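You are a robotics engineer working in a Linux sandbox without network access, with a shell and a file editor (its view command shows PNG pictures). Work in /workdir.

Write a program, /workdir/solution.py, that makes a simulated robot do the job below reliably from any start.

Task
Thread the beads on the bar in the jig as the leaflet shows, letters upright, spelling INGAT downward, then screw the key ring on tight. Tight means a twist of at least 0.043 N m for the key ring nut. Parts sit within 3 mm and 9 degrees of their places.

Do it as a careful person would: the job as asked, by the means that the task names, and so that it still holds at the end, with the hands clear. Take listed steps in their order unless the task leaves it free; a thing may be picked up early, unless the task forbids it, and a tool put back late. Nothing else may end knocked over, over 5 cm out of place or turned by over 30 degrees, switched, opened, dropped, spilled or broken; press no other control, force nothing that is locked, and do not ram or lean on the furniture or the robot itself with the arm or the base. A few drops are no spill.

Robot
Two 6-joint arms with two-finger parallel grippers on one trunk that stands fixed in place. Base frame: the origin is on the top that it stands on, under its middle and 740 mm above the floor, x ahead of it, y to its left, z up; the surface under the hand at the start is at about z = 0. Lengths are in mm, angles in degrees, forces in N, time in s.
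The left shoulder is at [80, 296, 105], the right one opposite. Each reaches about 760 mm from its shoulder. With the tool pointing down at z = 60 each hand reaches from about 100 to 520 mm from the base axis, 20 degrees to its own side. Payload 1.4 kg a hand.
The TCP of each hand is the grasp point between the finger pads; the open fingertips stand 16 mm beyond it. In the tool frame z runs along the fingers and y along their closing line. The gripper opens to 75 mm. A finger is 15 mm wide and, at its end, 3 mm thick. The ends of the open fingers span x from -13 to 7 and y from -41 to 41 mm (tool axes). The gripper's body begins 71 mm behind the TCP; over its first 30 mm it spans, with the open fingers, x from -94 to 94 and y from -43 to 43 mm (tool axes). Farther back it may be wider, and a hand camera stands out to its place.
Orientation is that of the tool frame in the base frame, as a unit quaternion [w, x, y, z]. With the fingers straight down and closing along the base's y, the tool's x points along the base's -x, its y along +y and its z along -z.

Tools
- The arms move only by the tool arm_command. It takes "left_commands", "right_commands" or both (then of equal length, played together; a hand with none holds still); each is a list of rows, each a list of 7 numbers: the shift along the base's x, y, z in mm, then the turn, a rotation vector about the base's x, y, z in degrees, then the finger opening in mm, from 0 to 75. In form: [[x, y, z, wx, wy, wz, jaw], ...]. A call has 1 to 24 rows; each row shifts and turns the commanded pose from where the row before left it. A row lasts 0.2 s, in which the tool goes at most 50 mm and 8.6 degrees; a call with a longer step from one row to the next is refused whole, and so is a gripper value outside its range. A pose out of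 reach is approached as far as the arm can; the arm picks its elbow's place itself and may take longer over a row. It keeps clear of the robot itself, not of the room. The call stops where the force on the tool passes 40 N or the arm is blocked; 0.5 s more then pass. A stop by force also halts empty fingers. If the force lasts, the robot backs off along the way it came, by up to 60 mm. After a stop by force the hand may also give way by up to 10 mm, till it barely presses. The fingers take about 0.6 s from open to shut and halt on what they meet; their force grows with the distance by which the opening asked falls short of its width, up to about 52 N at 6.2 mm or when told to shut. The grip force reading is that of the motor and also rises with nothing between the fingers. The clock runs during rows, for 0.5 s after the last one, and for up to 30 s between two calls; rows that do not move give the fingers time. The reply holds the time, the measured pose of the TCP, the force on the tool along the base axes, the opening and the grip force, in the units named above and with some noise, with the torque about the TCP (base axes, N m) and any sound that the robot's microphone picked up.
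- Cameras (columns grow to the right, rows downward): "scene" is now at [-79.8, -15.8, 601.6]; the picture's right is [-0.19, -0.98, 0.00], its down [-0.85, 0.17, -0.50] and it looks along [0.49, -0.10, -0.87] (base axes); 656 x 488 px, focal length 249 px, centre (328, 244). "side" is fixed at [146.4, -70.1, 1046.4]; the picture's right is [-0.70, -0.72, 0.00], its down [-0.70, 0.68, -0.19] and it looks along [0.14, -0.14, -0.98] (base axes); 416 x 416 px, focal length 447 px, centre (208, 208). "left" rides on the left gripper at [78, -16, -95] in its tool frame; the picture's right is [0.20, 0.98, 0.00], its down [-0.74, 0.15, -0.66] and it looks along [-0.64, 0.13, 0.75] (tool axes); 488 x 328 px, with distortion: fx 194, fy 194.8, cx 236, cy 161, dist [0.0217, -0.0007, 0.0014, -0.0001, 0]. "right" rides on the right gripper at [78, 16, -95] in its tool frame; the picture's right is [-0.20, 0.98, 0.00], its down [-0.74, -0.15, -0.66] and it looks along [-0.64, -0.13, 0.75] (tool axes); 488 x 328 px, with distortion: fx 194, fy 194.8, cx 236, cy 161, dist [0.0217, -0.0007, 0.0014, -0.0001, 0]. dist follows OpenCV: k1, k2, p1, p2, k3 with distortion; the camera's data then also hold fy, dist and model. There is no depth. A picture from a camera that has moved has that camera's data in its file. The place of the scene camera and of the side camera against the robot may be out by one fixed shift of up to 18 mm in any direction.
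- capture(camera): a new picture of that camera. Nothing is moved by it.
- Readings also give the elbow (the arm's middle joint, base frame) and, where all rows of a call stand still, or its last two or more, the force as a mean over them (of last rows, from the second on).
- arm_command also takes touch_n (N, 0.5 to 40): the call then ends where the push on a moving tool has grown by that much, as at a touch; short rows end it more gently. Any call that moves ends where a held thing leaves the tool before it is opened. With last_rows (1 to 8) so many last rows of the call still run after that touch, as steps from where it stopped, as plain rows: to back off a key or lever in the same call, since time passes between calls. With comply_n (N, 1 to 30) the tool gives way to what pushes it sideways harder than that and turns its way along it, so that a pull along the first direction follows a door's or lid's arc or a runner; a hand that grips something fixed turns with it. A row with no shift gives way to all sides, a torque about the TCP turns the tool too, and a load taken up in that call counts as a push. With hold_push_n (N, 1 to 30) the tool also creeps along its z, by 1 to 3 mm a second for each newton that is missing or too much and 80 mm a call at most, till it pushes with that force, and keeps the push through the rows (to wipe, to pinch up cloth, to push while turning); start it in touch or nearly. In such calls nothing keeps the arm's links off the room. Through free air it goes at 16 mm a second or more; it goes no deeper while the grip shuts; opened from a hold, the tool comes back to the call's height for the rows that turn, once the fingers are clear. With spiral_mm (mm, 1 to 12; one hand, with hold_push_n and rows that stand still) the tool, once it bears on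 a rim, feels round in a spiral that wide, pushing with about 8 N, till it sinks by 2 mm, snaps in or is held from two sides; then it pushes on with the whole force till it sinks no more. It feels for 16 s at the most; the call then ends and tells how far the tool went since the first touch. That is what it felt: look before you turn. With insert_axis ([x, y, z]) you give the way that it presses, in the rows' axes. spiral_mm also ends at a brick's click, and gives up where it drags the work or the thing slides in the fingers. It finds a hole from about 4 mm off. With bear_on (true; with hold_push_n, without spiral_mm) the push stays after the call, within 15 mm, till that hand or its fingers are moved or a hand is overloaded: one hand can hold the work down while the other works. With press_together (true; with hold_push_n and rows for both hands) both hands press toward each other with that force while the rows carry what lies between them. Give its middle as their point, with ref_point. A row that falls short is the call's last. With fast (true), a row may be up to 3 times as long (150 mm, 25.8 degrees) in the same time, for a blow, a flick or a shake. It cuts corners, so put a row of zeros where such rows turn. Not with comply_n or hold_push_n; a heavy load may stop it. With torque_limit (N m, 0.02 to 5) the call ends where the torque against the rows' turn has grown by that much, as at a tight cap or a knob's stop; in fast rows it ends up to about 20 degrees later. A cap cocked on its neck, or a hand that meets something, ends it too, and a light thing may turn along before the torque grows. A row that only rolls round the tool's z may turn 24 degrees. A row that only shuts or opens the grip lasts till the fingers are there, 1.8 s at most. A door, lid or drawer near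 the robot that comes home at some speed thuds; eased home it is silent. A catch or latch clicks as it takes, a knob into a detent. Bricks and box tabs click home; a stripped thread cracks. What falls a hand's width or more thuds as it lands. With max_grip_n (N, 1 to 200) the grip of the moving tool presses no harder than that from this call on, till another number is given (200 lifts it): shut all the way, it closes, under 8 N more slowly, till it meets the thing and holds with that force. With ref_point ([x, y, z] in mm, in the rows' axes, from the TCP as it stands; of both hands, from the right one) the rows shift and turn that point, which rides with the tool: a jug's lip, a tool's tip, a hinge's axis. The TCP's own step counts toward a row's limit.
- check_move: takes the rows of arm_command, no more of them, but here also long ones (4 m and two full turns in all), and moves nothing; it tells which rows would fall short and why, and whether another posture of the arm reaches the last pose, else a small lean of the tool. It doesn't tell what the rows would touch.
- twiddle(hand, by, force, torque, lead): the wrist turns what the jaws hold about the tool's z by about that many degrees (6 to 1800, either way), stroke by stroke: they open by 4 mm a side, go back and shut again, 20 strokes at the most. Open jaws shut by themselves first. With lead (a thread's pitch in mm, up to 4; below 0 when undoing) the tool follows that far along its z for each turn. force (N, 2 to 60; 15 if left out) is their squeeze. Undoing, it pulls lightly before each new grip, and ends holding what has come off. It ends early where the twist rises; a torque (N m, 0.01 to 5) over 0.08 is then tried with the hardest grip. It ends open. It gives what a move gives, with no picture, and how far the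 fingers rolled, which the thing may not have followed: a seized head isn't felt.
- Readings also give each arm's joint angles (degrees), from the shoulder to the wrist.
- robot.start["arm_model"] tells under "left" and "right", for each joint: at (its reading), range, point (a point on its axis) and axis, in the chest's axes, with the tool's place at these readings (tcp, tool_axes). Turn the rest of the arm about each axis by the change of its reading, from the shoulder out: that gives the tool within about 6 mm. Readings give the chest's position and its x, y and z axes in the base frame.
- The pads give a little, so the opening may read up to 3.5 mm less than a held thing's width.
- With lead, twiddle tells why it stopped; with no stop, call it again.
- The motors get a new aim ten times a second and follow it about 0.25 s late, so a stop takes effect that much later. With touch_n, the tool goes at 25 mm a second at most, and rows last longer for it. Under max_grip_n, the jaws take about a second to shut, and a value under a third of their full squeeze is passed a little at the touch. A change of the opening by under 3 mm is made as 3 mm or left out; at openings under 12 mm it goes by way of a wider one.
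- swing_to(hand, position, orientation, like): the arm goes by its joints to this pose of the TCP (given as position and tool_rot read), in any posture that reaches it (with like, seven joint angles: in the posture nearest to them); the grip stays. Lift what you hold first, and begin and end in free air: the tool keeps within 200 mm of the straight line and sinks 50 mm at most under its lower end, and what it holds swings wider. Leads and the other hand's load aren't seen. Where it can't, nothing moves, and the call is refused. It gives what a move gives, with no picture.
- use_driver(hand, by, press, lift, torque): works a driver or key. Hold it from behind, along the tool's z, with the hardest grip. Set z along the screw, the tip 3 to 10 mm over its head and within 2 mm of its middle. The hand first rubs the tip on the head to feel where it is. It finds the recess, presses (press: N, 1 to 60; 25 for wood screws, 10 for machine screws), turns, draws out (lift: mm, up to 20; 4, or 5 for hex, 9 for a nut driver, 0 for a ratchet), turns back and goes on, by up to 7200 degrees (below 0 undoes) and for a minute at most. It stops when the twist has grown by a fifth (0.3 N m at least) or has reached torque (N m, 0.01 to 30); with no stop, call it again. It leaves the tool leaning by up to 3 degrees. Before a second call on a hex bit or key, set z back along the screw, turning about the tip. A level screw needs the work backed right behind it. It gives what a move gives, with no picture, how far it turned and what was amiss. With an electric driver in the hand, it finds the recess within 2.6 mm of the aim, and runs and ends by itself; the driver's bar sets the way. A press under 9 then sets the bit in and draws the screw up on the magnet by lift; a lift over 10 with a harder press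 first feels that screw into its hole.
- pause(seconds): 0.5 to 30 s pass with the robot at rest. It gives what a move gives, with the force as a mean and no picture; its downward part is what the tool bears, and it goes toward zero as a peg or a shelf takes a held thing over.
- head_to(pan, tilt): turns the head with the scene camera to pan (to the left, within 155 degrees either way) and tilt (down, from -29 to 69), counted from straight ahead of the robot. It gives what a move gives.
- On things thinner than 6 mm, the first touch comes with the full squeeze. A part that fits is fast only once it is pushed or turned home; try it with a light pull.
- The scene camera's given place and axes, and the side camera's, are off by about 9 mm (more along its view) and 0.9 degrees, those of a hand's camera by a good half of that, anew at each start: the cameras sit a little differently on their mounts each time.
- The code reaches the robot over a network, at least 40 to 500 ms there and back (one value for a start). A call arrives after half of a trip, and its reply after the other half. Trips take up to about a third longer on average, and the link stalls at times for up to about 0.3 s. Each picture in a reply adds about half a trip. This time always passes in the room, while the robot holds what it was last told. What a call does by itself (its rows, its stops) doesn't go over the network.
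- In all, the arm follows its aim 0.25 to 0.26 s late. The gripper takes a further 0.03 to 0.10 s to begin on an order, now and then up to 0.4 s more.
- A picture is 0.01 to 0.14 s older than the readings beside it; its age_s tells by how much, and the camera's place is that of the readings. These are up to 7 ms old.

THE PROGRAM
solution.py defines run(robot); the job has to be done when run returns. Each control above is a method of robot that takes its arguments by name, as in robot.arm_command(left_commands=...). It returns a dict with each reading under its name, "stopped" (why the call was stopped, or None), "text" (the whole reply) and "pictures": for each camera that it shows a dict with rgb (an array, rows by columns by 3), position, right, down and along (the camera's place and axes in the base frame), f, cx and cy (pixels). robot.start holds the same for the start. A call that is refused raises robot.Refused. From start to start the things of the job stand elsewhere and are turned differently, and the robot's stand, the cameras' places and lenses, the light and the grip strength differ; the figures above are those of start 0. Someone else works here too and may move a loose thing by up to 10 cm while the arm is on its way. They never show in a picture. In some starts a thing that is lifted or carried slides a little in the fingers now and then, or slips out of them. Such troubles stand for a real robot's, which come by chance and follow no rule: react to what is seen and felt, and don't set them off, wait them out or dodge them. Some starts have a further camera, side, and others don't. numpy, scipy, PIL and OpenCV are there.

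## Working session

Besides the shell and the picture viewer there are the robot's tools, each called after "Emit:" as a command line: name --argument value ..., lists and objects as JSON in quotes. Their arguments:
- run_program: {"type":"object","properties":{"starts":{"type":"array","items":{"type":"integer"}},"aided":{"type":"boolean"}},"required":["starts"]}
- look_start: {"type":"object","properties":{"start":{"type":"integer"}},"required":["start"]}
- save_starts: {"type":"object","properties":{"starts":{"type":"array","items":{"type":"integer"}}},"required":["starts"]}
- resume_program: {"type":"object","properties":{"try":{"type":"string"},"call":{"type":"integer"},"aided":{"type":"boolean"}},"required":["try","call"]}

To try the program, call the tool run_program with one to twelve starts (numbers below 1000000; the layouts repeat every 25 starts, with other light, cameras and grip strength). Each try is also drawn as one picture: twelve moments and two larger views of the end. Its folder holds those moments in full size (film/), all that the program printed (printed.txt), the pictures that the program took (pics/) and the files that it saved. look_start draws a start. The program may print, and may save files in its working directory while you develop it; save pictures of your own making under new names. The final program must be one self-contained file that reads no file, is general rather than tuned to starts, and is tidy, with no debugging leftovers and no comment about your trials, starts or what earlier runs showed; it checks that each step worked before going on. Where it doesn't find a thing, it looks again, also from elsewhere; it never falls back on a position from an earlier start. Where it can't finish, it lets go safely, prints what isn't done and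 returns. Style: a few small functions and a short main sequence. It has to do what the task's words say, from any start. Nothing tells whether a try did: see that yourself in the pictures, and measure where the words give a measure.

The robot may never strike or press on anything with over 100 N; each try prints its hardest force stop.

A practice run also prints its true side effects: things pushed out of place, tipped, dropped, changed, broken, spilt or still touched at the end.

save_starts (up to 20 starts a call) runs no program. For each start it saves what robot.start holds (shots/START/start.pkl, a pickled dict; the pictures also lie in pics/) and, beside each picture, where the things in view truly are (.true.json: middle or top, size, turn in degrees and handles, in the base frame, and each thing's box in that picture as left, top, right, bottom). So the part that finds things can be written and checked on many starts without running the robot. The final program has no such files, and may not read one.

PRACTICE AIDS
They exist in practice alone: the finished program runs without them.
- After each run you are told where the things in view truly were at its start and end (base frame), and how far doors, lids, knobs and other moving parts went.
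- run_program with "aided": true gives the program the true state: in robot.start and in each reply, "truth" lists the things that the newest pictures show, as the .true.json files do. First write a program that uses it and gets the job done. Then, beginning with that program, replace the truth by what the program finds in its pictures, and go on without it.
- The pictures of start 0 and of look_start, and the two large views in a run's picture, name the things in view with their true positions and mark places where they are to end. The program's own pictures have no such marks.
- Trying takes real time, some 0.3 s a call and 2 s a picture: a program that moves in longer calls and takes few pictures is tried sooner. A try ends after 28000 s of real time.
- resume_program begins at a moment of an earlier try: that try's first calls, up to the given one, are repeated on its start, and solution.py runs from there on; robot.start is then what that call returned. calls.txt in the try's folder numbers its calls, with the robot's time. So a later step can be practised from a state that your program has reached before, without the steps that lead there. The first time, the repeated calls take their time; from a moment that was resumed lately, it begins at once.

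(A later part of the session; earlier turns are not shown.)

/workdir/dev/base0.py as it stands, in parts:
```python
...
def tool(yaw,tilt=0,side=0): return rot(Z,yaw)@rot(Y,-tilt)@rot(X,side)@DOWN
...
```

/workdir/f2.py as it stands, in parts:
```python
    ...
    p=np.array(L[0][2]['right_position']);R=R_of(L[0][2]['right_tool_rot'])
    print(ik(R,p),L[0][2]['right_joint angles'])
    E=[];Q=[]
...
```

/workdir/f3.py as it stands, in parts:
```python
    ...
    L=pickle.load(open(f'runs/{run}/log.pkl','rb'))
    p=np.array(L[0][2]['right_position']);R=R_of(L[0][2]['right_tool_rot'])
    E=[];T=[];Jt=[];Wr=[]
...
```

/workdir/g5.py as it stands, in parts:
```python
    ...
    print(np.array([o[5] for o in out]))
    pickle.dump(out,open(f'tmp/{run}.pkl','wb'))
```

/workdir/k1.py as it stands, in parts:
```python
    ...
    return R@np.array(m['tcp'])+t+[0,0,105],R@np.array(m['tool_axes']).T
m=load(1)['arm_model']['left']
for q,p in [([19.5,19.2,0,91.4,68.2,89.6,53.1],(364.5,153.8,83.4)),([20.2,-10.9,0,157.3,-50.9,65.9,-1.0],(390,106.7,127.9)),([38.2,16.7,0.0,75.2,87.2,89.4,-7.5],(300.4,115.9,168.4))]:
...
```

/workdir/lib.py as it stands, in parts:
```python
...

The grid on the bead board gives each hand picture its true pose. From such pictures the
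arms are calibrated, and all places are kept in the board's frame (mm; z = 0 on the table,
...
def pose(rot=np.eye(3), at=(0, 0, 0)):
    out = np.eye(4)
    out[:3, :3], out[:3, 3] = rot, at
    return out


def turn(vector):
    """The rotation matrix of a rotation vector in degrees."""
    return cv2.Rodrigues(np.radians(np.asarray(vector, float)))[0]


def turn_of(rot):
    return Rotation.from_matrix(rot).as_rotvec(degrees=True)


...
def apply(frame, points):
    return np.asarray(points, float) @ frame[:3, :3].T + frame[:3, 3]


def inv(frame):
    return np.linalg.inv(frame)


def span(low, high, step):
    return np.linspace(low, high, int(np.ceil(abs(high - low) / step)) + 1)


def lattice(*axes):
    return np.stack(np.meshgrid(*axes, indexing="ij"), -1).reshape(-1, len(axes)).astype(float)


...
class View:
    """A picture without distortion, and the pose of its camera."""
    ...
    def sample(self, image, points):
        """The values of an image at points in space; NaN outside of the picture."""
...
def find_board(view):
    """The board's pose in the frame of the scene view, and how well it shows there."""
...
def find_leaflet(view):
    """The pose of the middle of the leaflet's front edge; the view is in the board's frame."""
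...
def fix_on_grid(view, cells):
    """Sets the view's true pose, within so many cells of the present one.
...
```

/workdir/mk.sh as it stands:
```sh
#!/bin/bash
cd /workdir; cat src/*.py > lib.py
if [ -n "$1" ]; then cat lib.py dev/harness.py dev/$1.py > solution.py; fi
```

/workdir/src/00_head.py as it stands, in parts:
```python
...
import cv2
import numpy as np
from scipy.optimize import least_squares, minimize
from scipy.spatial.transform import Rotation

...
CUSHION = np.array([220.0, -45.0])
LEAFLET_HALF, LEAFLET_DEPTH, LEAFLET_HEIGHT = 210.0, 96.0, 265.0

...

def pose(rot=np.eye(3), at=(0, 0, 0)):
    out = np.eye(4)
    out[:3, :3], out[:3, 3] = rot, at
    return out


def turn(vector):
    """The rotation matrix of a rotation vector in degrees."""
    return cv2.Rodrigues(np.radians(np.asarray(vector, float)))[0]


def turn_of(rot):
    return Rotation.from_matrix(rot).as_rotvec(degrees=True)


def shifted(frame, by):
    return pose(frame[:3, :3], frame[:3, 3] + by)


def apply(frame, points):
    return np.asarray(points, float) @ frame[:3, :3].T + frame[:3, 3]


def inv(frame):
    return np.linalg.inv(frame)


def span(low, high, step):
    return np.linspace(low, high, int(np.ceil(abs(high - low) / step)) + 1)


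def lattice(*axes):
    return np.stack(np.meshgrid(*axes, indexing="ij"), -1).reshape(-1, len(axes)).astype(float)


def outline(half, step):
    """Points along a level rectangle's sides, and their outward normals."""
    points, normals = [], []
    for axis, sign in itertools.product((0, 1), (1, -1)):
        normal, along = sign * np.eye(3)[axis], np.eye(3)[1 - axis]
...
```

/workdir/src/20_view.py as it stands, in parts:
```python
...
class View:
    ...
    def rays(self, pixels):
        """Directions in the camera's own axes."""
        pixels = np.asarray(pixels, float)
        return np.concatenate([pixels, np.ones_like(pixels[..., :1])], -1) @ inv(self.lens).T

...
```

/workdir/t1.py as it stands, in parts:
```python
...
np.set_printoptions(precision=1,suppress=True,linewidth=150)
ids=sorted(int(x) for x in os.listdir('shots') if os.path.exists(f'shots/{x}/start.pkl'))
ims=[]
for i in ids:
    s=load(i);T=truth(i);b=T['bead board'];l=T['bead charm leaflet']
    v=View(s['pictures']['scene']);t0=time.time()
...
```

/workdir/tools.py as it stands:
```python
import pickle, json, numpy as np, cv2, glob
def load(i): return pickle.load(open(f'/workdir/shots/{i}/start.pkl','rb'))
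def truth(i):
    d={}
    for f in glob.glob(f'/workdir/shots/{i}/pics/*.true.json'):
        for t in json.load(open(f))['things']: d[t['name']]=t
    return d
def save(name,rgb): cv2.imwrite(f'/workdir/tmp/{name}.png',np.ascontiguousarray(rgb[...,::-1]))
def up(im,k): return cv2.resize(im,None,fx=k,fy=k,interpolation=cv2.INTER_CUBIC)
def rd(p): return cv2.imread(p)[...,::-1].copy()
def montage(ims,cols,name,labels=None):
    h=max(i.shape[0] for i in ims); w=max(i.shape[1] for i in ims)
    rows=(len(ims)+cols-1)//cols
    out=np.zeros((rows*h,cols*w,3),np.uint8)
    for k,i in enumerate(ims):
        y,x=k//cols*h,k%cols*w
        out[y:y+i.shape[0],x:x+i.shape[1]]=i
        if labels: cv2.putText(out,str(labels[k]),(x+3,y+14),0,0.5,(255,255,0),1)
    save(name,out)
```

View /workdir/tmp/a.png

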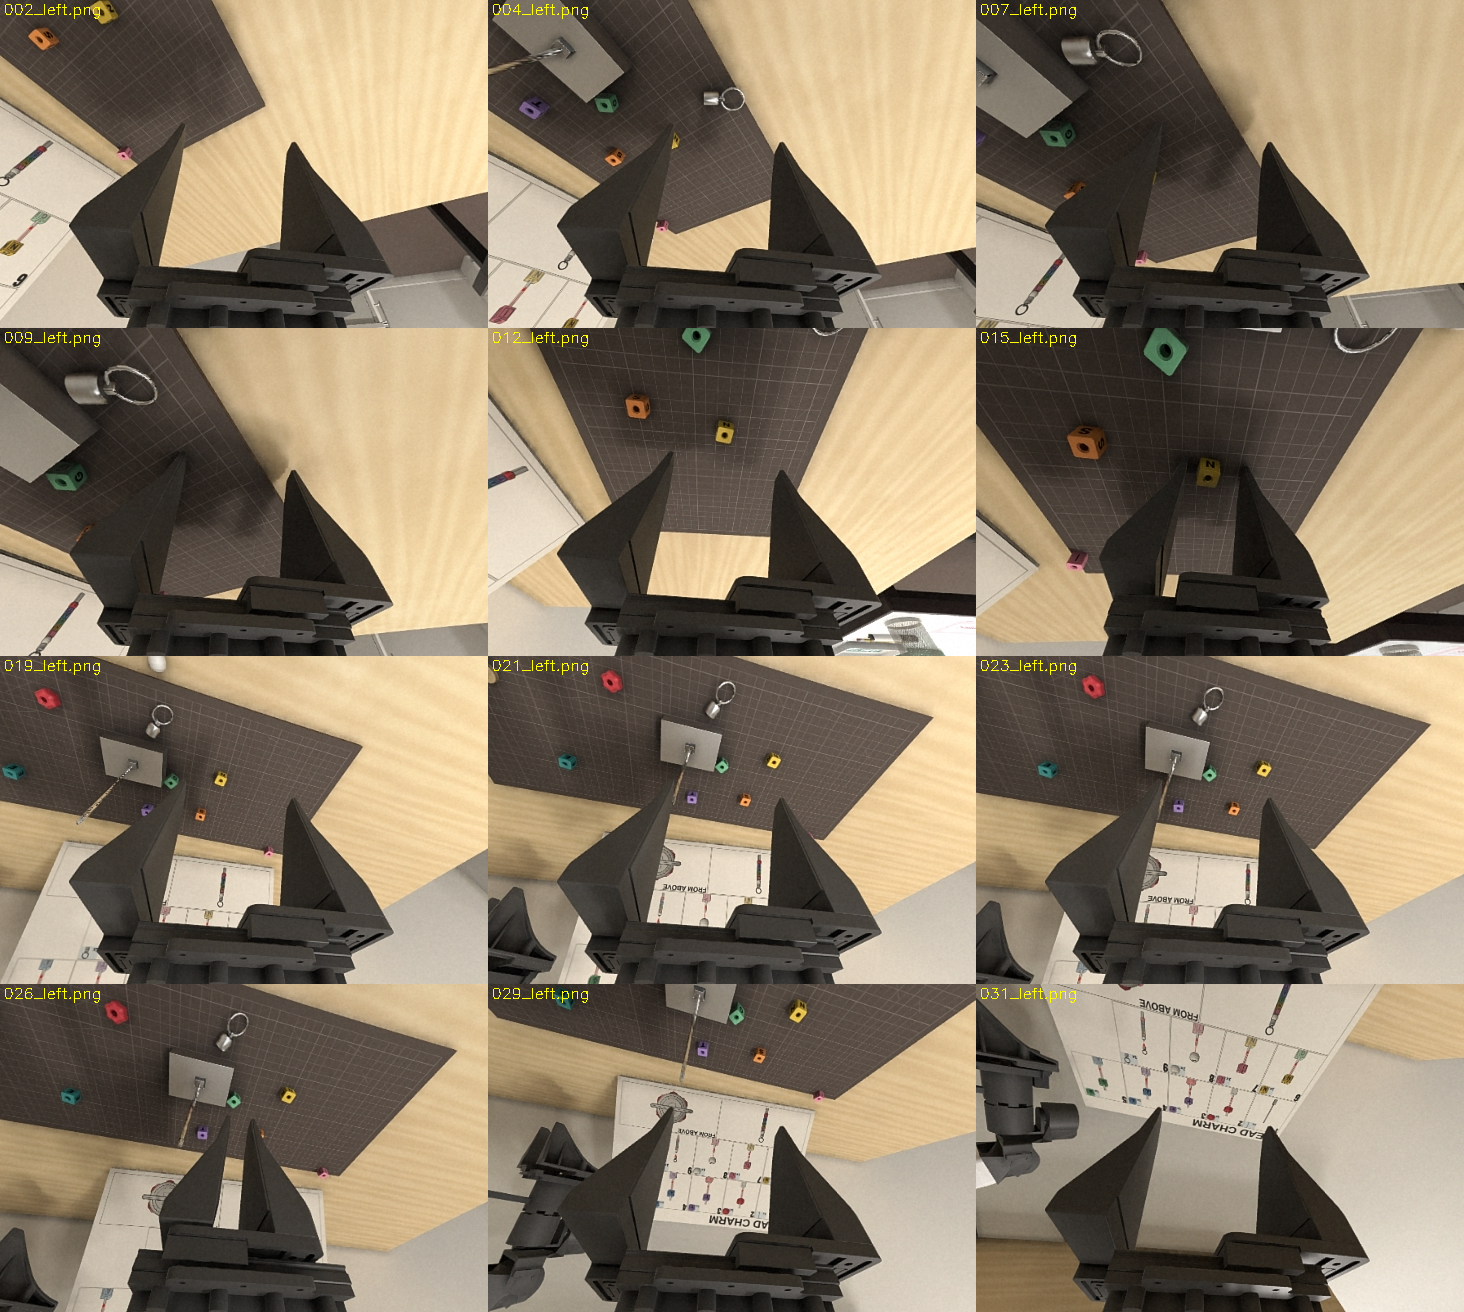

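View /workdir/runs/004_start1/film.png

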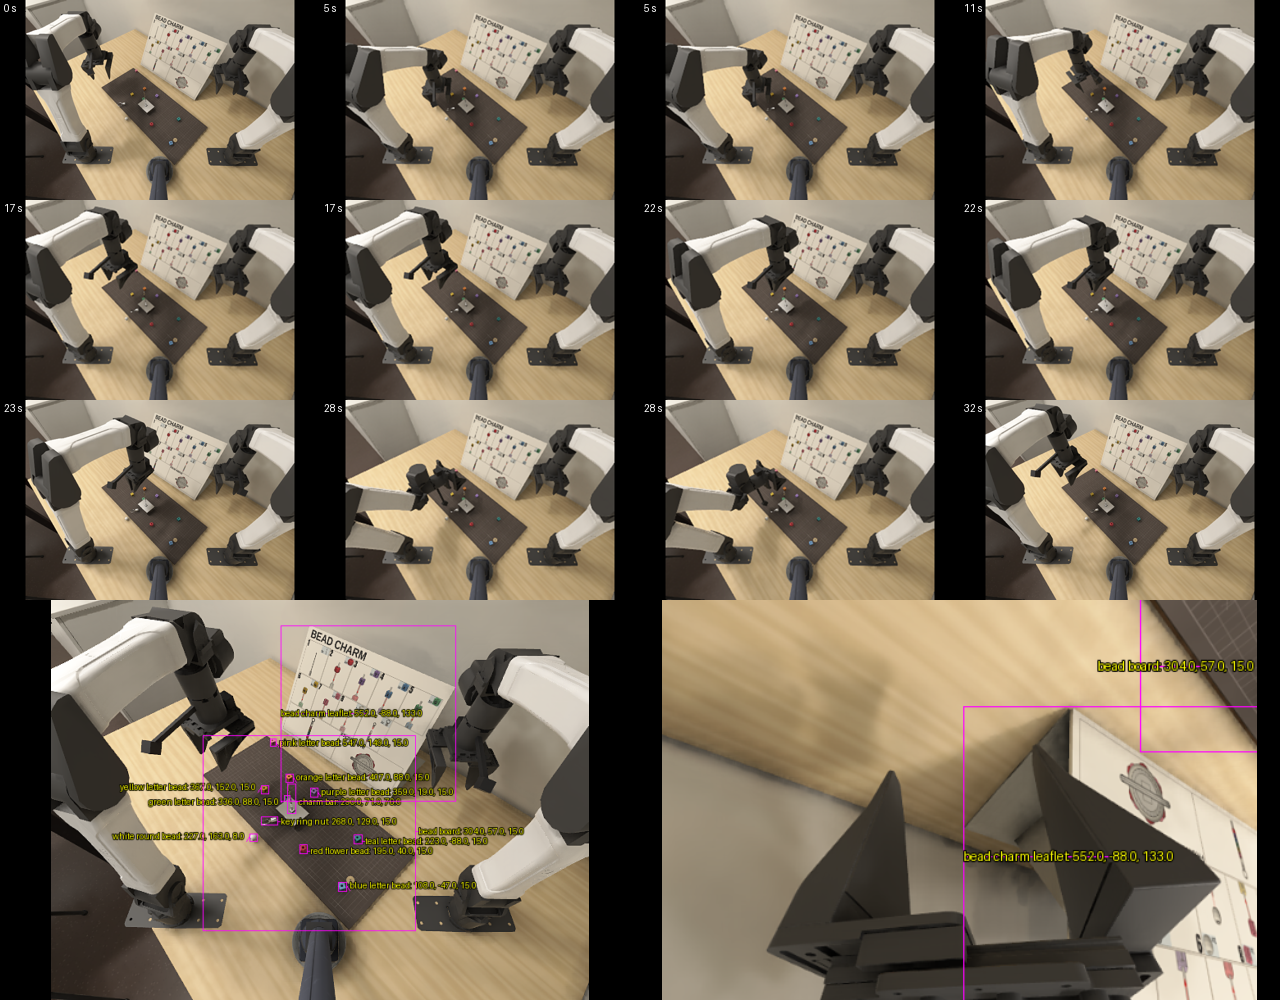

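```bash
cd /workdir && cat > t2.py <<'E'
from tools import *
import lib
from lib import *
import os,time
np.set_printoptions(precision=1,suppress=True,linewidth=150)
ids=sorted(int(x) for x in os.listdir('shots') if os.path.exists(f'shots/{x}/start.pkl'))
D=[]
for i in ids:
    s=load(i);T=truth(i);b=T['bead board'];l=T['bead charm leaflet']
    v=View(s['pictures']['scene'])
    B,sc=find_board(v)
    Bt=pose(turn(Z*b['yaw']),[*b['centre'][:2],0])
    v.pose=inv(B)@v.pose
    Lt=inv(Bt)@pose(turn(Z*l['yaw']),[*l['centre'][:2],0])@pose(at=[0,-96.5,0])
    D.append((v,Lt))
ims=[]
for v,Lt in D[:12]:
    # rectify on plane of depth d
    up=np.array([0,130,265.]);up/=np.linalg.norm(up)
    g=lattice(span(330,-30,1.2),span(-260,260,1.2));P=g[:,:1]*up+g[:,1:]*X
    im=np.nan_to_num(v.sample(v.rgb,apply(Lt,P))).reshape(301,-1,3).astype(np.uint8).copy()
    cv2.rectangle(im,(int(50/1.2),int(33/1.2)),(int(470/1.2),int(330/1.2)),(255,0,0))
    ims.append(im)
montage(ims,4,'a')
E
python3 t2.py
```

```text
(no output)
```

View /workdir/tmp/a.png

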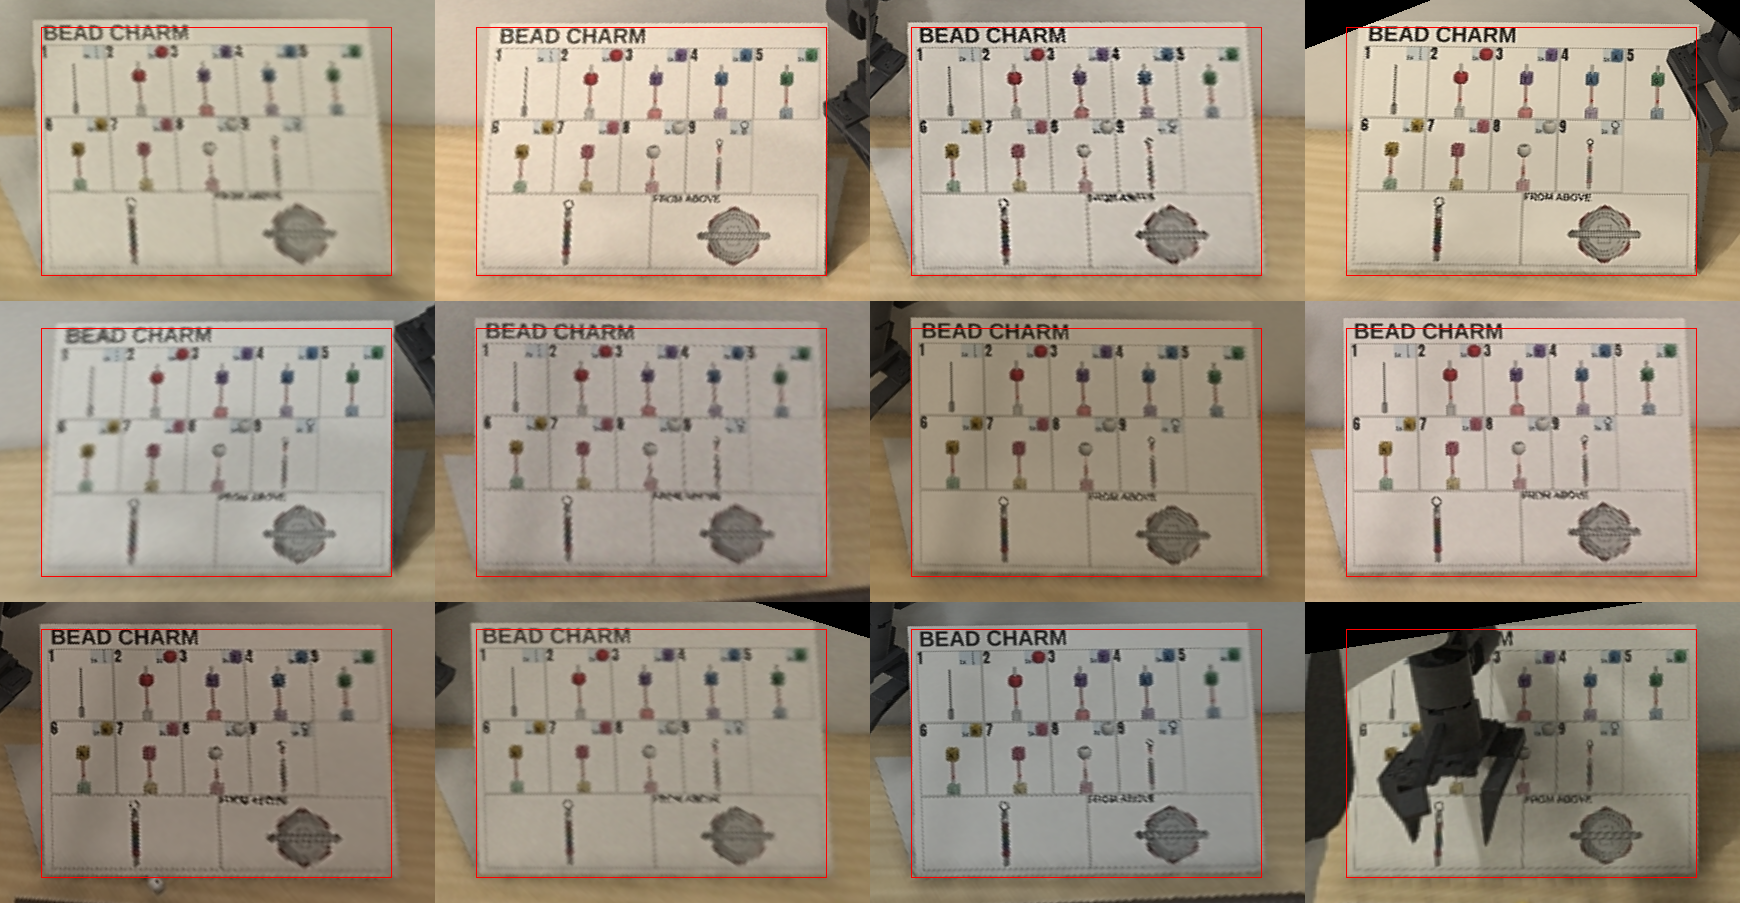

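```bash
cd /workdir && cat > t2.py <<'E'
from tools import *
import lib
from lib import *
import os,time
np.set_printoptions(precision=1,suppress=True,linewidth=150)
ids=sorted(int(x) for x in os.listdir('shots') if os.path.exists(f'shots/{x}/start.pkl'))
D=[]
for i in ids:
    s=load(i);T=truth(i);b=T['bead board'];l=T['bead charm leaflet']
    v=View(s['pictures']['scene'])
    B,sc=find_board(v)
    Bt=pose(turn(Z*b['yaw']),[*b['centre'][:2],0])
    v.pose=inv(B)@v.pose
    Lt=inv(Bt)@pose(turn(Z*l['yaw']),[*l['centre'][:2],0])@pose(at=[0,-96.5,0])
    D.append((v,Lt))
for d in (150,170,186):
  lib.LEAFLET_DEPTH=d
  E=[]
  for v,Lt in D:
    Lf=find_leaflet(v);e=inv(Lt)@Lf
    E.append([*e[:2,3],turn_of(e[:3,:3])[2]])
  E=np.array(E);print(d,E.mean(0),E.std(0),abs(E).max(0))
E
python3 t2.py
cat > t3.py <<'E'
from tools import *
from lib import *
import time
np.set_printoptions(precision=2,suppress=True,linewidth=150)
for run in ['005_start2','005_start7','005_start9']:
    L=pickle.load(open(f'runs/{run}/log.pkl','rb'))
    B,sc=find_board(View(L[0][2]['pictures']['scene']))
    out=[];t0=time.time()
    for n,k,r in L:
        if n=='capture':
            v=View(r['pictures']['right']);v.pose=inv(B)@v.pose;g=v.pose
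            try:
                W=fix_on_grid(v,3);out.append(np.r_[(v.pose-g)[:3,3],turn_of(v.pose[:3,:3]@g[:3,:3].T)])
            except Trouble as e: out.append(str(e))
    print(run,time.time()-t0)
    for o in out[:2]+out[26:]:print('  ',o)
E
python3 t3.py
```

```text
150 [ 2.5  2.1 -0.2] [3.4 1.8 0.5] [8.3 5.6 1.2]
170 [ 4.5  2.5 -0.4] [5.9 1.5 0.6] [14.9  5.2  1.8]
186 [ 5.9  2.6 -0.5] [7.4 1.5 0.6] [22.5  5.4  1.7]
005_start2 1.4069924354553223
   [  2.03   4.13 -10.92   2.44  -2.67  -1.31]
   [  2.35   3.59 -10.81   2.35  -2.72  -1.31]
   [  3.33   3.17 -10.74   2.3   -2.71  -1.46]
   [  3.53   3.27 -11.29   2.38  -2.76  -1.48]
   [ -2.68   0.51 -10.21   2.58  -2.63  -1.67]
   [-4.4  -5.27 -5.34  2.88 -2.43 -1.72]
   [ 8.48  1.93 -8.24  1.99 -2.58 -0.93]
   [10.97 -3.25 -3.67  1.88 -2.33 -1.08]
   [ 7.48  6.51 -2.3   2.3  -2.26 -1.8 ]
   [  2.8    1.66 -13.78   2.56  -3.12  -1.51]
   [ 2.19  5.3  -6.19  1.17 -2.49 -1.15]
   [ 7.16  3.32 -9.49  3.2  -2.26 -1.33]
   [ 6.81  7.49 -1.84  2.22 -2.12 -1.42]
   [ 6.84  7.81 -0.65  2.51 -2.4  -1.31]
   [ 1.32  3.65 -0.69  1.63 -2.69 -1.41]
   [-2.69  7.55 -0.92  2.96 -1.8  -1.56]
   [ 3.45 11.35  1.71  3.35 -1.14 -1.26]
   [ -0.77 -33.77   3.14   3.12  -1.38  -1.07]
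   [-10.58  10.7   -0.7    3.48   0.38  -1.17]
   [-10.54   8.58  -7.78   3.43  -0.37  -1.33]
   [-9.95  8.2  -8.6   3.44 -0.51 -1.32]
   [-12.13   8.15  -9.64   3.06   0.19  -1.4 ]
   [-14.36   0.68  -8.97   3.32   0.22  -1.74]
   [-11.44  -5.29  -6.17   3.46   0.34  -1.78]
   no clear edge of the board in view
   [-11.93  10.59  -0.57   3.48   0.46  -1.04]
005_start7 1.454390048980713
   [-7.88  2.71  5.51  3.02 -2.34 -2.88]
   [-7.73  2.77  5.82  2.87 -2.39 -2.78]
   [-6.26  1.39  5.71  2.96 -2.4  -3.01]
   [-6.41  1.54  5.52  2.95 -2.43 -3.02]
   [-4.44 -5.36  5.89  3.1  -2.06 -3.19]
   [ 1.98 -8.62 10.81  2.82 -1.84 -3.19]
   [-3.91  8.72  8.64  2.63 -2.72 -2.59]
   [ 3.49 11.57 14.23  2.18 -2.77 -2.71]
   [-5.9   0.73  6.64  3.2  -1.79 -2.64]
   [-5.94  0.56  4.    2.99 -2.81 -3.18]
   [-4.32 -2.54  7.64  1.61 -1.94 -2.54]
   [-7.95  3.92  1.78  4.16 -2.03 -2.54]
   [-6.54  1.36  6.51  3.16 -1.62 -2.25]
   [-7.92  2.12  6.99  3.27 -1.81 -2.16]
   [-2.55 -6.91  6.03  1.97 -1.9  -2.32]
   [-4.63 -3.66  5.69  3.14 -0.68 -2.37]
   [-11.13   4.92   7.26   4.13  -0.33  -2.05]
   [-3.79 -4.37  5.74  3.19 -0.36 -1.7 ]
   [-11.49  -0.26   5.12   3.24   1.68  -2.06]
   [-11.33   0.86   4.64   3.44   0.86  -2.54]
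   [-10.98   0.84   4.63   3.43   0.73  -2.54]
   [-12.96   1.62   5.33   2.74   1.49  -2.79]
   [-3.72 -1.15  4.59  2.42  1.42 -3.05]
   [ 2.48  2.37  6.79  2.29  1.15 -3.14]
   [-10.9   -0.68   5.52   2.25   2.14  -2.37]
   [-12.56  -0.25   5.14   3.28   1.82  -1.81]
005_start9 1.3886218070983887
   [18.86 23.66 11.18 -3.61  2.38 -1.44]
   [17.98 25.22 12.18 -3.33  2.98 -1.39]
   [19.34 23.7  11.82 -3.23  2.84 -1.62]
   [19.56 23.72 11.48 -3.23  2.78 -1.6 ]
   [14.4  22.85  9.97 -3.41  3.09 -1.8 ]
   [10.59 18.2   5.07 -3.76  3.27 -1.79]
   [20.59 22.37  8.2  -3.44  3.15 -1.21]
   [20.   17.01  1.02 -3.67  3.73 -1.22]
   [15.67 20.39  7.29 -2.77  4.   -1.78]
   [18.8  24.18 10.75 -3.26  2.88 -1.64]
   [16.79 28.   13.49 -3.37  4.81 -1.34]
   [20.22 19.49 10.16 -3.06  2.07 -1.05]
   [13.54 22.3   7.22 -3.03  4.06 -1.46]
   [14.21 21.59  6.51 -2.58  3.92 -1.34]
   [ 7.66 23.96  7.83 -2.21  5.6  -1.29]
   [13.37 14.21  7.54 -4.24  3.39 -1.6 ]
   [21.09 12.5   4.64 -3.76  1.88 -1.3 ]
   [12.61 15.39  6.25 -4.28  4.23 -1.11]
   [26.07 10.4   4.38 -5.05 -0.39 -1.34]
   [24.43 12.84  8.88 -4.81 -1.57 -1.3 ]
   [25.14 13.02  9.28 -4.92 -1.56 -1.32]
   [30.68 13.    6.5  -4.5  -2.76 -1.51]
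   [27.16  9.02  9.84 -5.04 -2.9  -1.8 ]
   [27.81  4.11  6.47 -5.14 -3.03 -1.73]
   [30.71 10.67  4.92 -5.21 -2.21 -1.58]
   [25.18 10.39  4.84 -5.1  -0.46 -1.03]
```

```bash
cd /workdir && sed -i 's/LEAFLET_HEIGHT = 210.0, 96.0, 265.0/LEAFLET_HEIGHT = 210.0, 135.0, 265.0/' src/00_head.py && python3 - <<'E'
import re
s=open('src/00_head.py').read()
old=s[s.index('def pose('):s.index('def span(')]
new='''def pose(rot=np.eye(3), at=(0, 0, 0)):
    rot, at = np.asarray(rot, float), np.asarray(at, float)
    out = np.zeros(np.broadcast_shapes(rot.shape[:-2], at.shape[:-1]) + (4, 4))
    out[..., :3, :3], out[..., :3, 3], out[..., 3, 3] = rot, at, 1
    return out


def turn(vector):
    """The rotation matrices of rotation vectors in degrees."""
    vector = np.asarray(vector, float)
    rots = Rotation.from_rotvec(np.radians(vector.reshape(-1, 3))).as_matrix()
    return rots.reshape(vector.shape + (3,))


def spin(axis, degrees):
    return turn(np.multiply.outer(degrees, axis))


def turn_of(frames):
    """The rotation vectors of poses or rotation matrices, in degrees."""
    rots = Rotation.from_matrix(frames[..., :3, :3].reshape(-1, 3, 3))
    return rots.as_rotvec(degrees=True).reshape(frames.shape[:-2] + (3,))


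def shifted(frames, by):
    return pose(frames[..., :3, :3], frames[..., :3, 3] + by)


def change(old, new):
    """Shift and turn from one pose to another, as in a row of arm_command."""
    return np.concatenate([(new - old)[..., :3, 3], turn_of(new @ inv(old))], -1)


def apply(frames, points):
    at = frames[..., :3, 3] if np.ndim(points) == 1 else frames[..., None, :3, 3]
    return np.asarray(points, float) @ frames[..., :3, :3].swapaxes(-1, -2) + at


'''
s=s.replace(old,new).replace("import numpy as np\n","import numpy as np\nfrom numpy.linalg import inv, norm\n")
open('src/00_head.py','w').write(s)
E
cat > src/10_kin.py <<'E'
# ---------------------------------------------------------------- kinematics

UPPER_ARM, FOREARM, CROOK, WRIST_DROP = 264.0, 252.24, 13.76, 74.0
SHOULDER, WRIST = np.array([20.0, 0, 105]), np.array([-44.0, 0, -166.25])
DOWN = np.diag([-1.0, 1, -1])
LOW_STOP = np.array([-148.0, -88, 2, -88, -88, -118])
HIGH_STOP = np.array([148.0, 118, 175, 88, 88, 118])
FRICTION = np.array([0.55, 1.45, 1.15, 1.1, 0.7, 1.3])


def skeleton(q):
    """Shoulder, elbow, forearm's end and wrist in the frame of the arm's foot."""
    lean = np.radians(np.cumsum(q[..., 1:4], -1) - [0, CROOK, 0])
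    links = np.stack([np.sin(lean), 0 * lean, np.cos(lean)], -1) * [[UPPER_ARM], [FOREARM], [WRIST_DROP]]
    points = SHOULDER + np.cumsum(np.concatenate([0 * links[..., :1, :], links], -2), -2)
    return points @ spin(Z, -q[..., 0])


def tool_of(q):
    """The tool's pose in the frame of the arm's foot."""
    rot = (spin(Z, q[..., 0]) @ spin(Y, q[..., 1:4].sum(-1) - 180) @ spin(X, -q[..., 4])
           @ spin(Z, -q[..., 5]) @ DOWN)
    return pose(rot, skeleton(q)[..., 3, :] - rot @ WRIST)


def joints_of(tool):
    """The joint angles for poses of the tool; far beyond the stops if out of reach."""
    wrist = apply(tool, WRIST)
    pan = np.arctan2(wrist[..., 1], wrist[..., 0])
    rot = spin(Z, -np.degrees(pan)) @ tool[..., :3, :3] @ DOWN
    pitch = np.arctan2(rot[..., 0, 2], rot[..., 2, 2])
    out = norm(wrist[..., :2], axis=-1) - SHOULDER[0] + WRIST_DROP * np.sin(pitch)
    up = wrist[..., 2] - SHOULDER[2] + WRIST_DROP * np.cos(pitch)
    cosine = (out ** 2 + up ** 2 - UPPER_ARM ** 2 - FOREARM ** 2) / (2 * UPPER_ARM * FOREARM)
    bend = np.arccos(np.clip(cosine, -1, 1))
    lift = np.arctan2(out, up) - np.arctan2(FOREARM * np.sin(bend), UPPER_ARM + FOREARM * np.cos(bend))
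    q = np.degrees(np.stack([pan, lift, bend, pitch - lift - bend + np.pi,
                             np.arcsin(np.clip(rot[..., 1, 2], -1, 1)),
                             np.arctan2(-rot[..., 1, 0], rot[..., 1, 1])], -1))
    return q + [0, 0, CROOK, -CROOK, 0, 0] - 999.0 * (cosine[..., None] > 0.98)


def leeway(q):
    """Degrees to the nearest stop, beyond what friction takes."""
    return (np.minimum(q - LOW_STOP, HIGH_STOP - q) - FRICTION).min(-1)


def loads(q):
    """How much the arm's weight bears on each joint, roughly from -1 to 1."""
    lean = np.radians(np.cumsum(q[..., 1:4], -1))
    sine, sideways, none = np.sin(lean), np.radians(q[..., 4]), 0 * q[..., 0]
    hand = sine[..., 2] * (1 + np.cos(sideways)) / 2
    return np.stack([none, (sine[..., 0] + sine[..., 1]) / 2, sine[..., 1] + 0.3 * hand - 1, hand,
                     np.sin(sideways) * np.cos(lean[..., 2]), none], -1)


E
./mk.sh; cat > t4.py <<'E'
from tools import *
from lib import *
import os,time
np.set_printoptions(precision=2,suppress=True,linewidth=150)
def rpose(r,s): return pose(Rotation.from_quat(r[s+'_tool_rot'],scalar_first=True).as_matrix(),r[s+'_position'])
ids=sorted(int(x) for x in os.listdir('shots') if os.path.exists(f'shots/{x}/start.pkl'))
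E=[];M=[]
for i in ids:
    s=load(i)
    for side,y in (('left',300),('right',-300)):
        T=shifted(rpose(s,side),[-60,-y,0]);q=joints_of(T)
        assert abs(tool_of(q)-T).max()<1e-6
        j=np.delete(s[side+'_joint angles'],2)-np.array([0,0,0,0,90,0])
        if side=='left': j*=[-1,1,1,1,-1,-1]
        E.append(q-j)
        m=inv(rpose(s,side))@View(s['pictures'][side]).pose
        M.append(np.r_[m[:3,3],turn_of(m)])
E=np.array(E);M=np.array(M);print(abs(E).max(0));print(M[::2].mean(0),M[::2].std(0),M[1::2].mean(0),M[1::2].std(0))
print(load(1)['arm_model']['right'])
# model check
for run in ['005_start2','005_start7','005_start9']:
    L=pickle.load(open(f'runs/{run}/log.pkl','rb'))
    D=[o for o in pickle.load(open(f'tmp/{run}.pkl','rb')) if o[5]>0.8]
    Q=np.array([np.delete(o[0][-1],2)-np.array([0,0,0,0,90,0]) for o in D])
    C=np.array([pose(o[3],o[4]) for o in D]);C0=np.array([pose(o[1],o[2]) for o in D])
    M0=inv(shifted(tool_of(Q),[60,-300,0]))@C0
    def P(x): return pose(turn(x[3:]),x[:3])
    def res(x):
        c=shifted(P(x[:6]),[60,-300,0])@tool_of(Q+x[6:12]+x[12:18]*loads(Q))@M0@P(x[18:])
        return np.r_[(change(c,C)*[1,1,1,3,3,3]).ravel(),x*np.r_[[.05]*3,[.3]*3,[.1]*6,[.1]*6,[.05]*3,[1]*3]]
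    t0=time.time();s=least_squares(res,np.zeros(24),loss='soft_l1');e=s.fun[:-24].reshape(-1,6)/[1,1,1,3,3,3]
    print(run,np.sqrt((e[27:]**2).mean(0)),time.time()-t0);print(s.x.reshape(4,6))
E
python3 t4.py
```

```text
[0.08 0.13 0.18 0.14 0.1  0.13]
[ 77.8  -16.03 -95.71 -34.35 -27.98  74.7 ] [0.46 0.39 0.32 0.07 0.07 0.08] [ 77.77  16.06 -93.86 -29.53 -36.26  96.81] [0.56 0.72 0.27 0.08 0.07 0.07]
{'at': [0.75, 4.25, 0.0, 100.04, 76.09, 89.26, 1.08], 'range': [[-148.0, 173.0], [-88.0, 118.0], [0.0, 0.0], [2.0, 175.0], [-88.0, 88.0], [2.0, 178.0], [-118.0, 118.0]], 'point': [[60.0, -300.0, -40.9], [80.0, -299.7, 0.0], [80.0, -299.7, 0.0], [99.6, -299.5, 263.3], [351.8, -296.2, 261.0], [390.8, -295.7, 186.7], [351.0, -295.8, 151.7]], 'axis': [[0.0, 0.0, 1.0], [-0.013, 0.9999, 0.0], [0.0, 0.0, 0.0], [-0.013, 0.9999, 0.0], [-0.013, 0.9999, 0.0], [-0.9999, -0.013, 0.0067], [-0.0069, 0.0129, -0.9999]], 'slides': [False, False, False, False, False, False, False], 'tcp': [306.1, -293.8, 21.0], 'tool_axes': [[-1.0, 0.0059, 0.007], [0.006, 0.9999, 0.0128], [-0.0069, 0.0129, -0.9999]]}
005_start2 [5.95 6.48 0.39 0.15 0.16 0.23] 0.12455177307128906
[[-11.91   0.33   1.31   0.2   -0.99  -0.  ]
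 [ -0.01   0.23   0.01  -3.27   0.05   0.96]
 [ -0.     0.67  -0.53   0.74   0.53  -0.  ]
 [  4.37  -4.16   9.11  -0.09  -0.22  -0.17]]
005_start7 [0.32 0.56 0.39 0.13 0.13 0.2 ] 0.15131258964538574
[[-12.46  -3.16   1.18  -0.2   -0.62  -0.  ]
 [ -0.03  -0.2   -0.08  -3.13  -0.57   1.99]
 [ -0.     0.74  -0.44   0.79   0.55  -0.  ]
 [ -0.01  -2.81  -9.8   -0.21   0.08   0.13]]
005_start9 [0.53 0.76 0.71 0.15 0.14 0.19] 0.12746596336364746
[[23.97 -2.22 -2.17 -0.2  -0.79  0.01]
 [ 0.06  0.16  0.44  4.88  0.35  2.38]
 [ 0.    0.49 -1.01  1.44  0.72 -0.  ]
 [ 0.15  2.15  5.77 -0.71  0.12  0.02]]
```

```bash
cd /workdir && cat > t5.py <<'E'
from tools import *
from lib import *
ims=[]
for run in ['005_start2','005_start7','005_start9']:
    L=pickle.load(open(f'runs/{run}/log.pkl','rb'))
    V=[View(r['pictures']['right']).rgb for n,k,r in L if n=='capture']
    m=np.max(V,0).astype(np.uint8)
    ims.append(up(m[90:,40:440],2))
    ims.append(up(np.clip(np.median(V,0)*2.5,0,255).astype(np.uint8)[90:,40:440],2))
montage(ims,2,'a')
E
python3 t5.py
```

```text
(no output)
```

View /workdir/tmp/a.png

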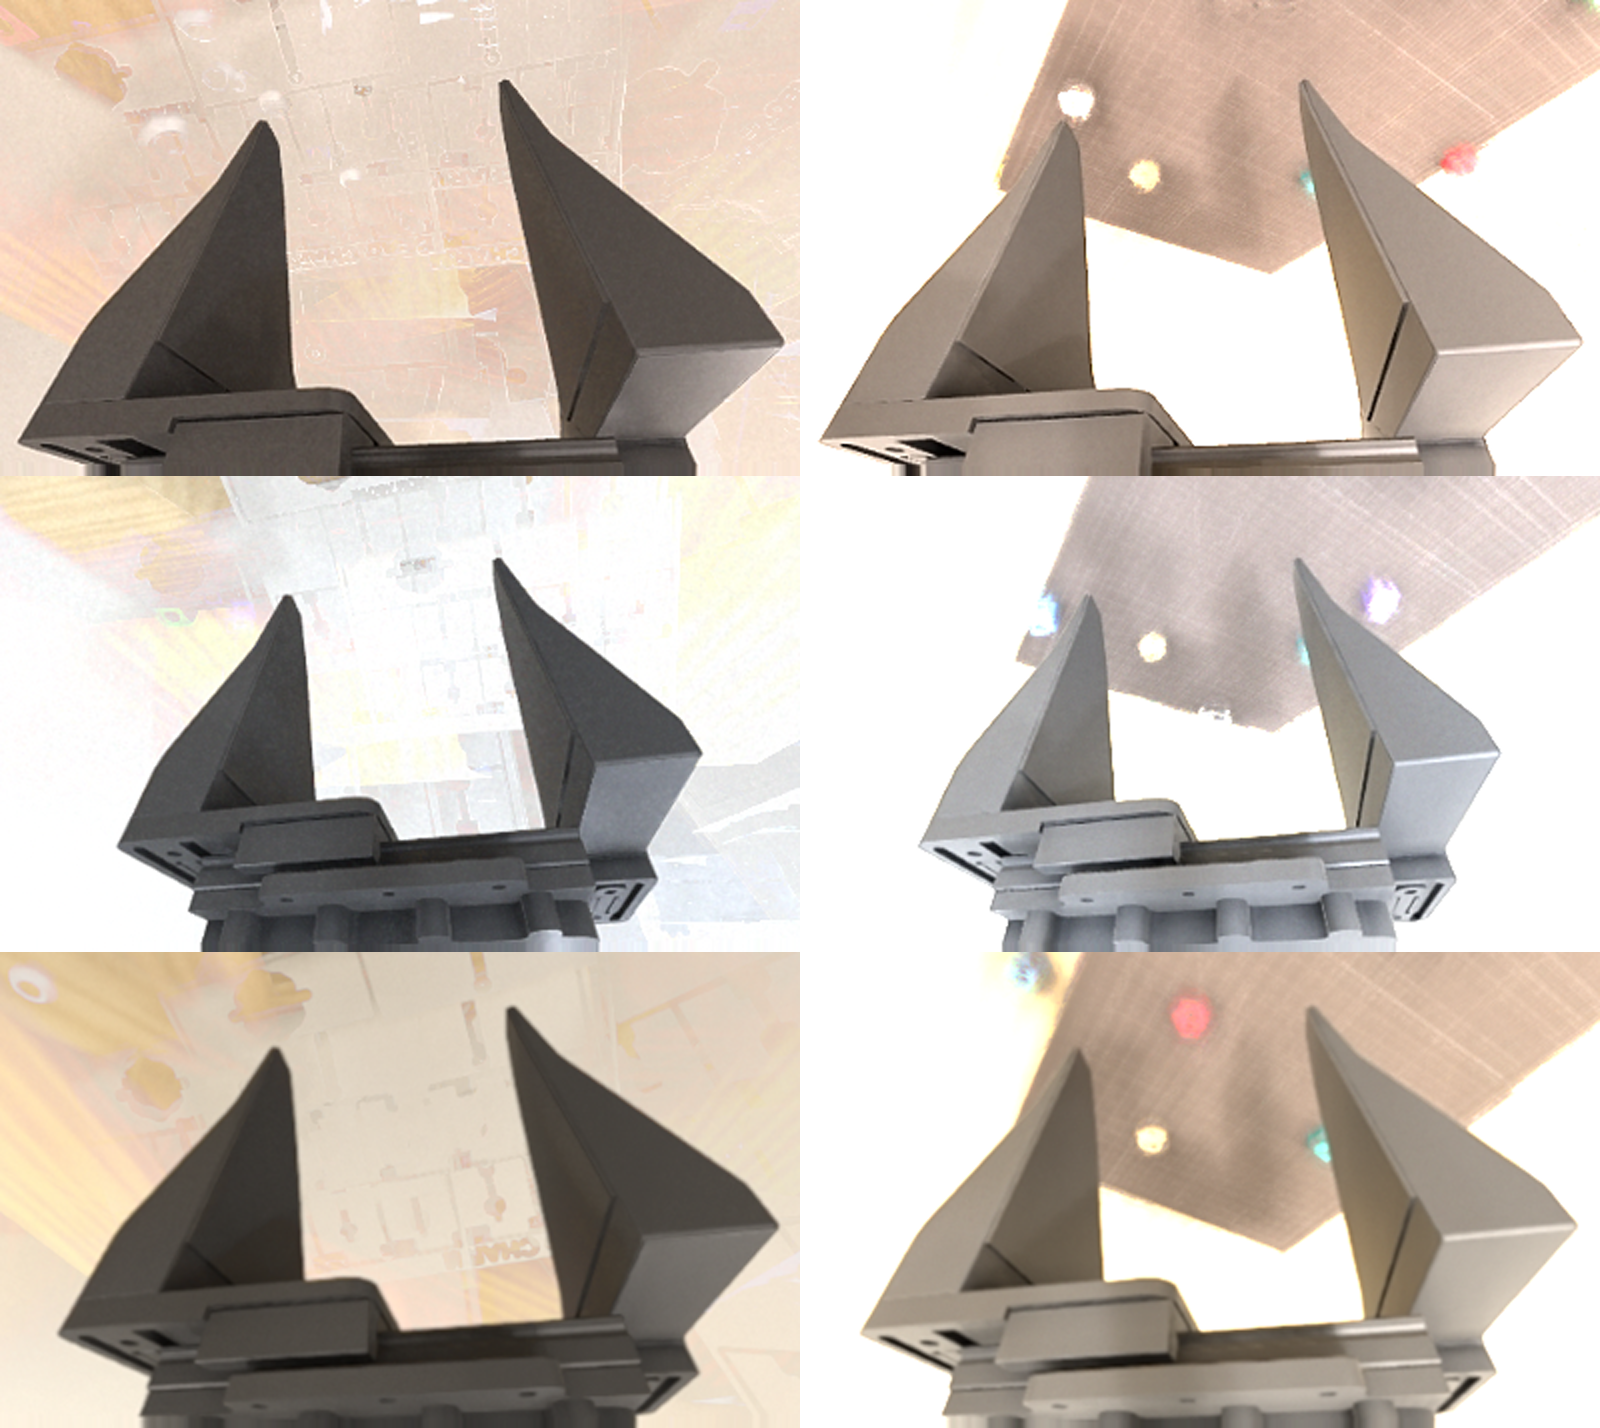

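```bash
cd /workdir && cat >> src/20_view.py <<'E'
def find_fingertips(brightest):
    """The pixels of the open fingers' two tips, in the brightest of many grey pictures."""
    smooth = cv2.resize(brightest, None, fx=4, fy=4, interpolation=cv2.INTER_CUBIC)
    tips = []
    for left, right in ((150, 236), (236, 330)):
        patch = np.exp(smooth[400:800, 4 * left:4 * right])
        dark, bright = np.percentile(patch[-80:], 10), np.percentile(patch[:200], 20)
        labels = cv2.connectedComponents((patch < (dark + bright) / 2).astype(np.uint8))[1]
        rows, columns = np.nonzero(labels == np.bincount(labels[-1])[1:].argmax() + 1)
        end = rows < rows.min() + 8
        tips.append((np.array([columns[end].mean() + 4 * left, rows[end].mean() + 400]) - 1.5) / 4)
    return np.array(tips)


E
./mk.sh; cat > t5.py <<'E'
from tools import *
from lib import *
np.set_printoptions(precision=2,suppress=True,linewidth=150)
def rpose(r,s): return pose(Rotation.from_quat(r[s+'_tool_rot'],scalar_first=True).as_matrix(),r[s+'_position'])
for run in ['005_start2','005_start7','005_start9']:
    L=pickle.load(open(f'runs/{run}/log.pkl','rb'))
    V=[View(r['pictures']['right']) for n,k,r in L if n=='capture']
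    tips=find_fingertips(np.max([v.grey for v in V],0))
    D=[o for o in pickle.load(open(f'tmp/{run}.pkl','rb')) if o[5]>0.8]
    Q=np.array([np.delete(o[0][-1],2)-np.array([0,0,0,0,90,0]) for o in D])
    C=np.array([pose(o[3],o[4]) for o in D]);C0=np.array([pose(o[1],o[2]) for o in D])
    M0=inv(shifted(tool_of(Q),[60,-300,0]))@C0
    print(M0[:,:3,3].mean(0),M0[:,:3,3].std(0))
    def P(x): return pose(turn(x[3:]),x[:3])
    def res(x):
        c=shifted(P(x[:6]),[60,-300,0])@tool_of(Q+x[6:12]+x[12:18]*loads(Q))@M0@P(x[18:])
        return np.r_[(change(c,C)*[1,1,1,3,3,3]).ravel(),x*np.r_[[.05]*3,[.3]*3,[.1]*6,[.1]*6,[.05]*3,[1]*3]]
    s=least_squares(res,np.zeros(24),loss='cauchy')
    v=V[0];v.pose=M0[0]@P(s.x[18:])
    r=v.rays(tips)@v.pose[:3,:3].T
    print(tips.ravel(),L[1][2].get('right_opening'),'at z=16',v.pose[:3,3]+r*(16-v.pose[2,3])/r[:,2:])
E
python3 t5.py
```

```text
[ 77.96  15.39 -93.99] [0.58 0.34 0.26]
[170.65 150.71 292.12 130.44] None at z=16 [[  5.73 -39.32  16.  ]
 [  5.42  38.72  16.  ]]
[ 77.64  16.69 -94.05] [0.4  0.58 0.41]
[183.25 150.13 288.63 131.46] None at z=16 [[  5.48 -37.98  16.  ]
 [  6.    40.28  16.  ]]
[ 77.34  16.69 -93.65] [0.41 0.7  0.3 ]
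[177.01 138.49 295.72 118.14] None at z=16 [[  6.03 -36.97  16.  ]
 [  5.49  40.89  16.  ]]
```

```bash
cd /workdir && cat > t6.py <<'E'
from tools import *
from lib import *
np.set_printoptions(precision=2,suppress=True,linewidth=150)
def rpose(r,s): return pose(Rotation.from_quat(r[s+'_tool_rot'],scalar_first=True).as_matrix(),r[s+'_position'])
for run in ['005_start2','005_start7']:
    L=pickle.load(open(f'runs/{run}/log.pkl','rb'))
    last=L[0][2];A=[];B=[]
    for n,k,r in L:
        if n=='arm_command': last=r
        if n=='capture':
            C=View(r['pictures']['right']).pose
            q=np.delete(last['right_joint angles'],2)-np.array([0,0,0,0,90,0])
            a=inv(rpose(last,'right'))@C;b=inv(shifted(tool_of(q),[60,-300,0]))@C
            A.append(np.r_[a[:3,3],turn_of(a)]);B.append(np.r_[b[:3,3],turn_of(b)])
    A=np.array(A);B=np.array(B);print(A.mean(0),A.std(0));print(B.mean(0),B.std(0));print(A[:12])
print(last['right_tool_rot'],last['right_position'],last['right_joint angles'],{k:v for k,v in L[1][2]['pictures']['right'].items() if k!='rgb'},L[1][2]['text'])
E
python3 t6.py
```

```text
[ 77.94  15.36 -94.03 -29.53 -36.28  96.87] [0.53 0.38 0.26 0.13 0.11 0.1 ]
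[ 77.96  15.39 -93.99 -29.53 -36.27  96.87] [0.58 0.34 0.26 0.12 0.09 0.1 ]
[[ 77.22  15.07 -93.9  -29.55 -36.18  96.87]
 [ 77.1   15.39 -94.13 -29.56 -36.2   96.9 ]
 [ 77.64  15.19 -93.86 -29.69 -36.29  96.88]
 [ 77.38  14.89 -94.23 -29.63 -36.27  96.87]
 [ 77.79  15.37 -94.05 -29.48 -36.32  96.85]
 [ 77.89  15.19 -94.08 -29.57 -36.27  96.92]
 [ 77.48  15.49 -93.97 -29.56 -36.28  96.92]
 [ 77.57  15.05 -94.12 -29.61 -36.21  96.82]
 [ 77.57  15.05 -94.02 -29.64 -36.24  96.81]
 [ 77.63  15.29 -93.91 -29.6  -36.24  96.89]
 [ 77.72  15.25 -94.06 -29.51 -36.17  96.91]
 [ 77.68  15.2  -93.86 -29.56 -36.18  96.86]]
[ 77.67  16.66 -94.02 -29.57 -36.18  96.78] [0.42 0.55 0.44 0.17 0.15 0.16]
[ 77.64  16.69 -94.05 -29.56 -36.18  96.77] [0.4  0.58 0.41 0.17 0.14 0.16]
[[ 77.57  17.02 -93.99 -29.67 -36.13  96.74]
 [ 77.26  16.68 -93.95 -29.53 -36.18  96.78]
 [ 77.57  16.5  -94.14 -29.63 -36.1   96.82]
 [ 77.6   16.99 -94.15 -29.63 -36.2   96.82]
 [ 77.73  16.84 -94.15 -29.67 -36.19  96.71]
 [ 77.64  16.84 -94.21 -29.61 -36.16  96.74]
 [ 77.54  16.73 -94.13 -29.58 -36.18  96.72]
 [ 77.46  16.84 -94.01 -29.59 -36.13  96.79]
 [ 77.46  16.84 -93.91 -29.6  -36.14  96.78]
 [ 77.65  16.64 -93.91 -29.63 -36.11  96.82]
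 [ 77.52  16.5  -93.72 -29.67 -36.12  96.82]
 [ 77.7   16.65 -93.97 -29.63 -36.08  96.77]]
[0.285, -0.365, 0.877, 0.125] [228.1, -88.0, 179.4] [52.9, -22.9, 0.0, 115.0, 51.8, 93.9, 6.5] {'position': array([ 321.9, -277.3,  218.3]), 'right': array([0.2 , 0.98, 0.01]), 'down': array([ 0.75, -0.16,  0.64]), 'along': array([ 0.63, -0.12, -0.77]), 'f': 194.0, 'cx': 236.0, 'cy': 161.0, 'fy': 194.8, 'dist': array([ 0.02, -0.  ,  0.  , -0.  ,  0.  ]), 'model': 'radial', 'age_s': 0.046} taken
```

```bash
cd /workdir && cat > t5.py <<'E'
from tools import *
from lib import *
np.set_printoptions(precision=2,suppress=True,linewidth=150)
run='005_start7'
L=pickle.load(open(f'runs/{run}/log.pkl','rb'))
V=[View(r['pictures']['right']) for n,k,r in L if n=='capture']
v=V[0];v.pose=pose(turn([-29.57,-36.18,96.78]),[77.64,16.69,-94.05])@pose(turn([-.21,.08,.13]),[-1.1,-2.6,-9.8])
img=np.clip(np.max([w.rgb for w in V],0)*2,0,255)
ims=[]
for y in (37.5,-37.5):
    g=lattice(span(-100,30,0.2),span(-110,40,0.2));P=np.c_[g[:,1],0*g[:,0]+y,g[:,0]]
    im=np.nan_to_num(v.sample(img,P)).reshape(651,751,3).astype(np.uint8).copy()
    for z in range(-100,31,10): cv2.line(im,(0,(z+100)*5),(750,(z+100)*5),(255,0,0) if z==0 else (0,160,255),1);cv2.putText(im,str(z),(0,(z+100)*5),0,.4,(255,0,0))
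    for x in range(-110,41,10): cv2.line(im,((x+110)*5,0),((x+110)*5,650),(255,0,0) if x==0 else (0,160,255),1);cv2.putText(im,str(x),((x+110)*5,640),0,.4,(255,0,0))
    ims.append(im)
montage(ims,2,'a')
E
python3 t5.py
```

```text
(no output)
```

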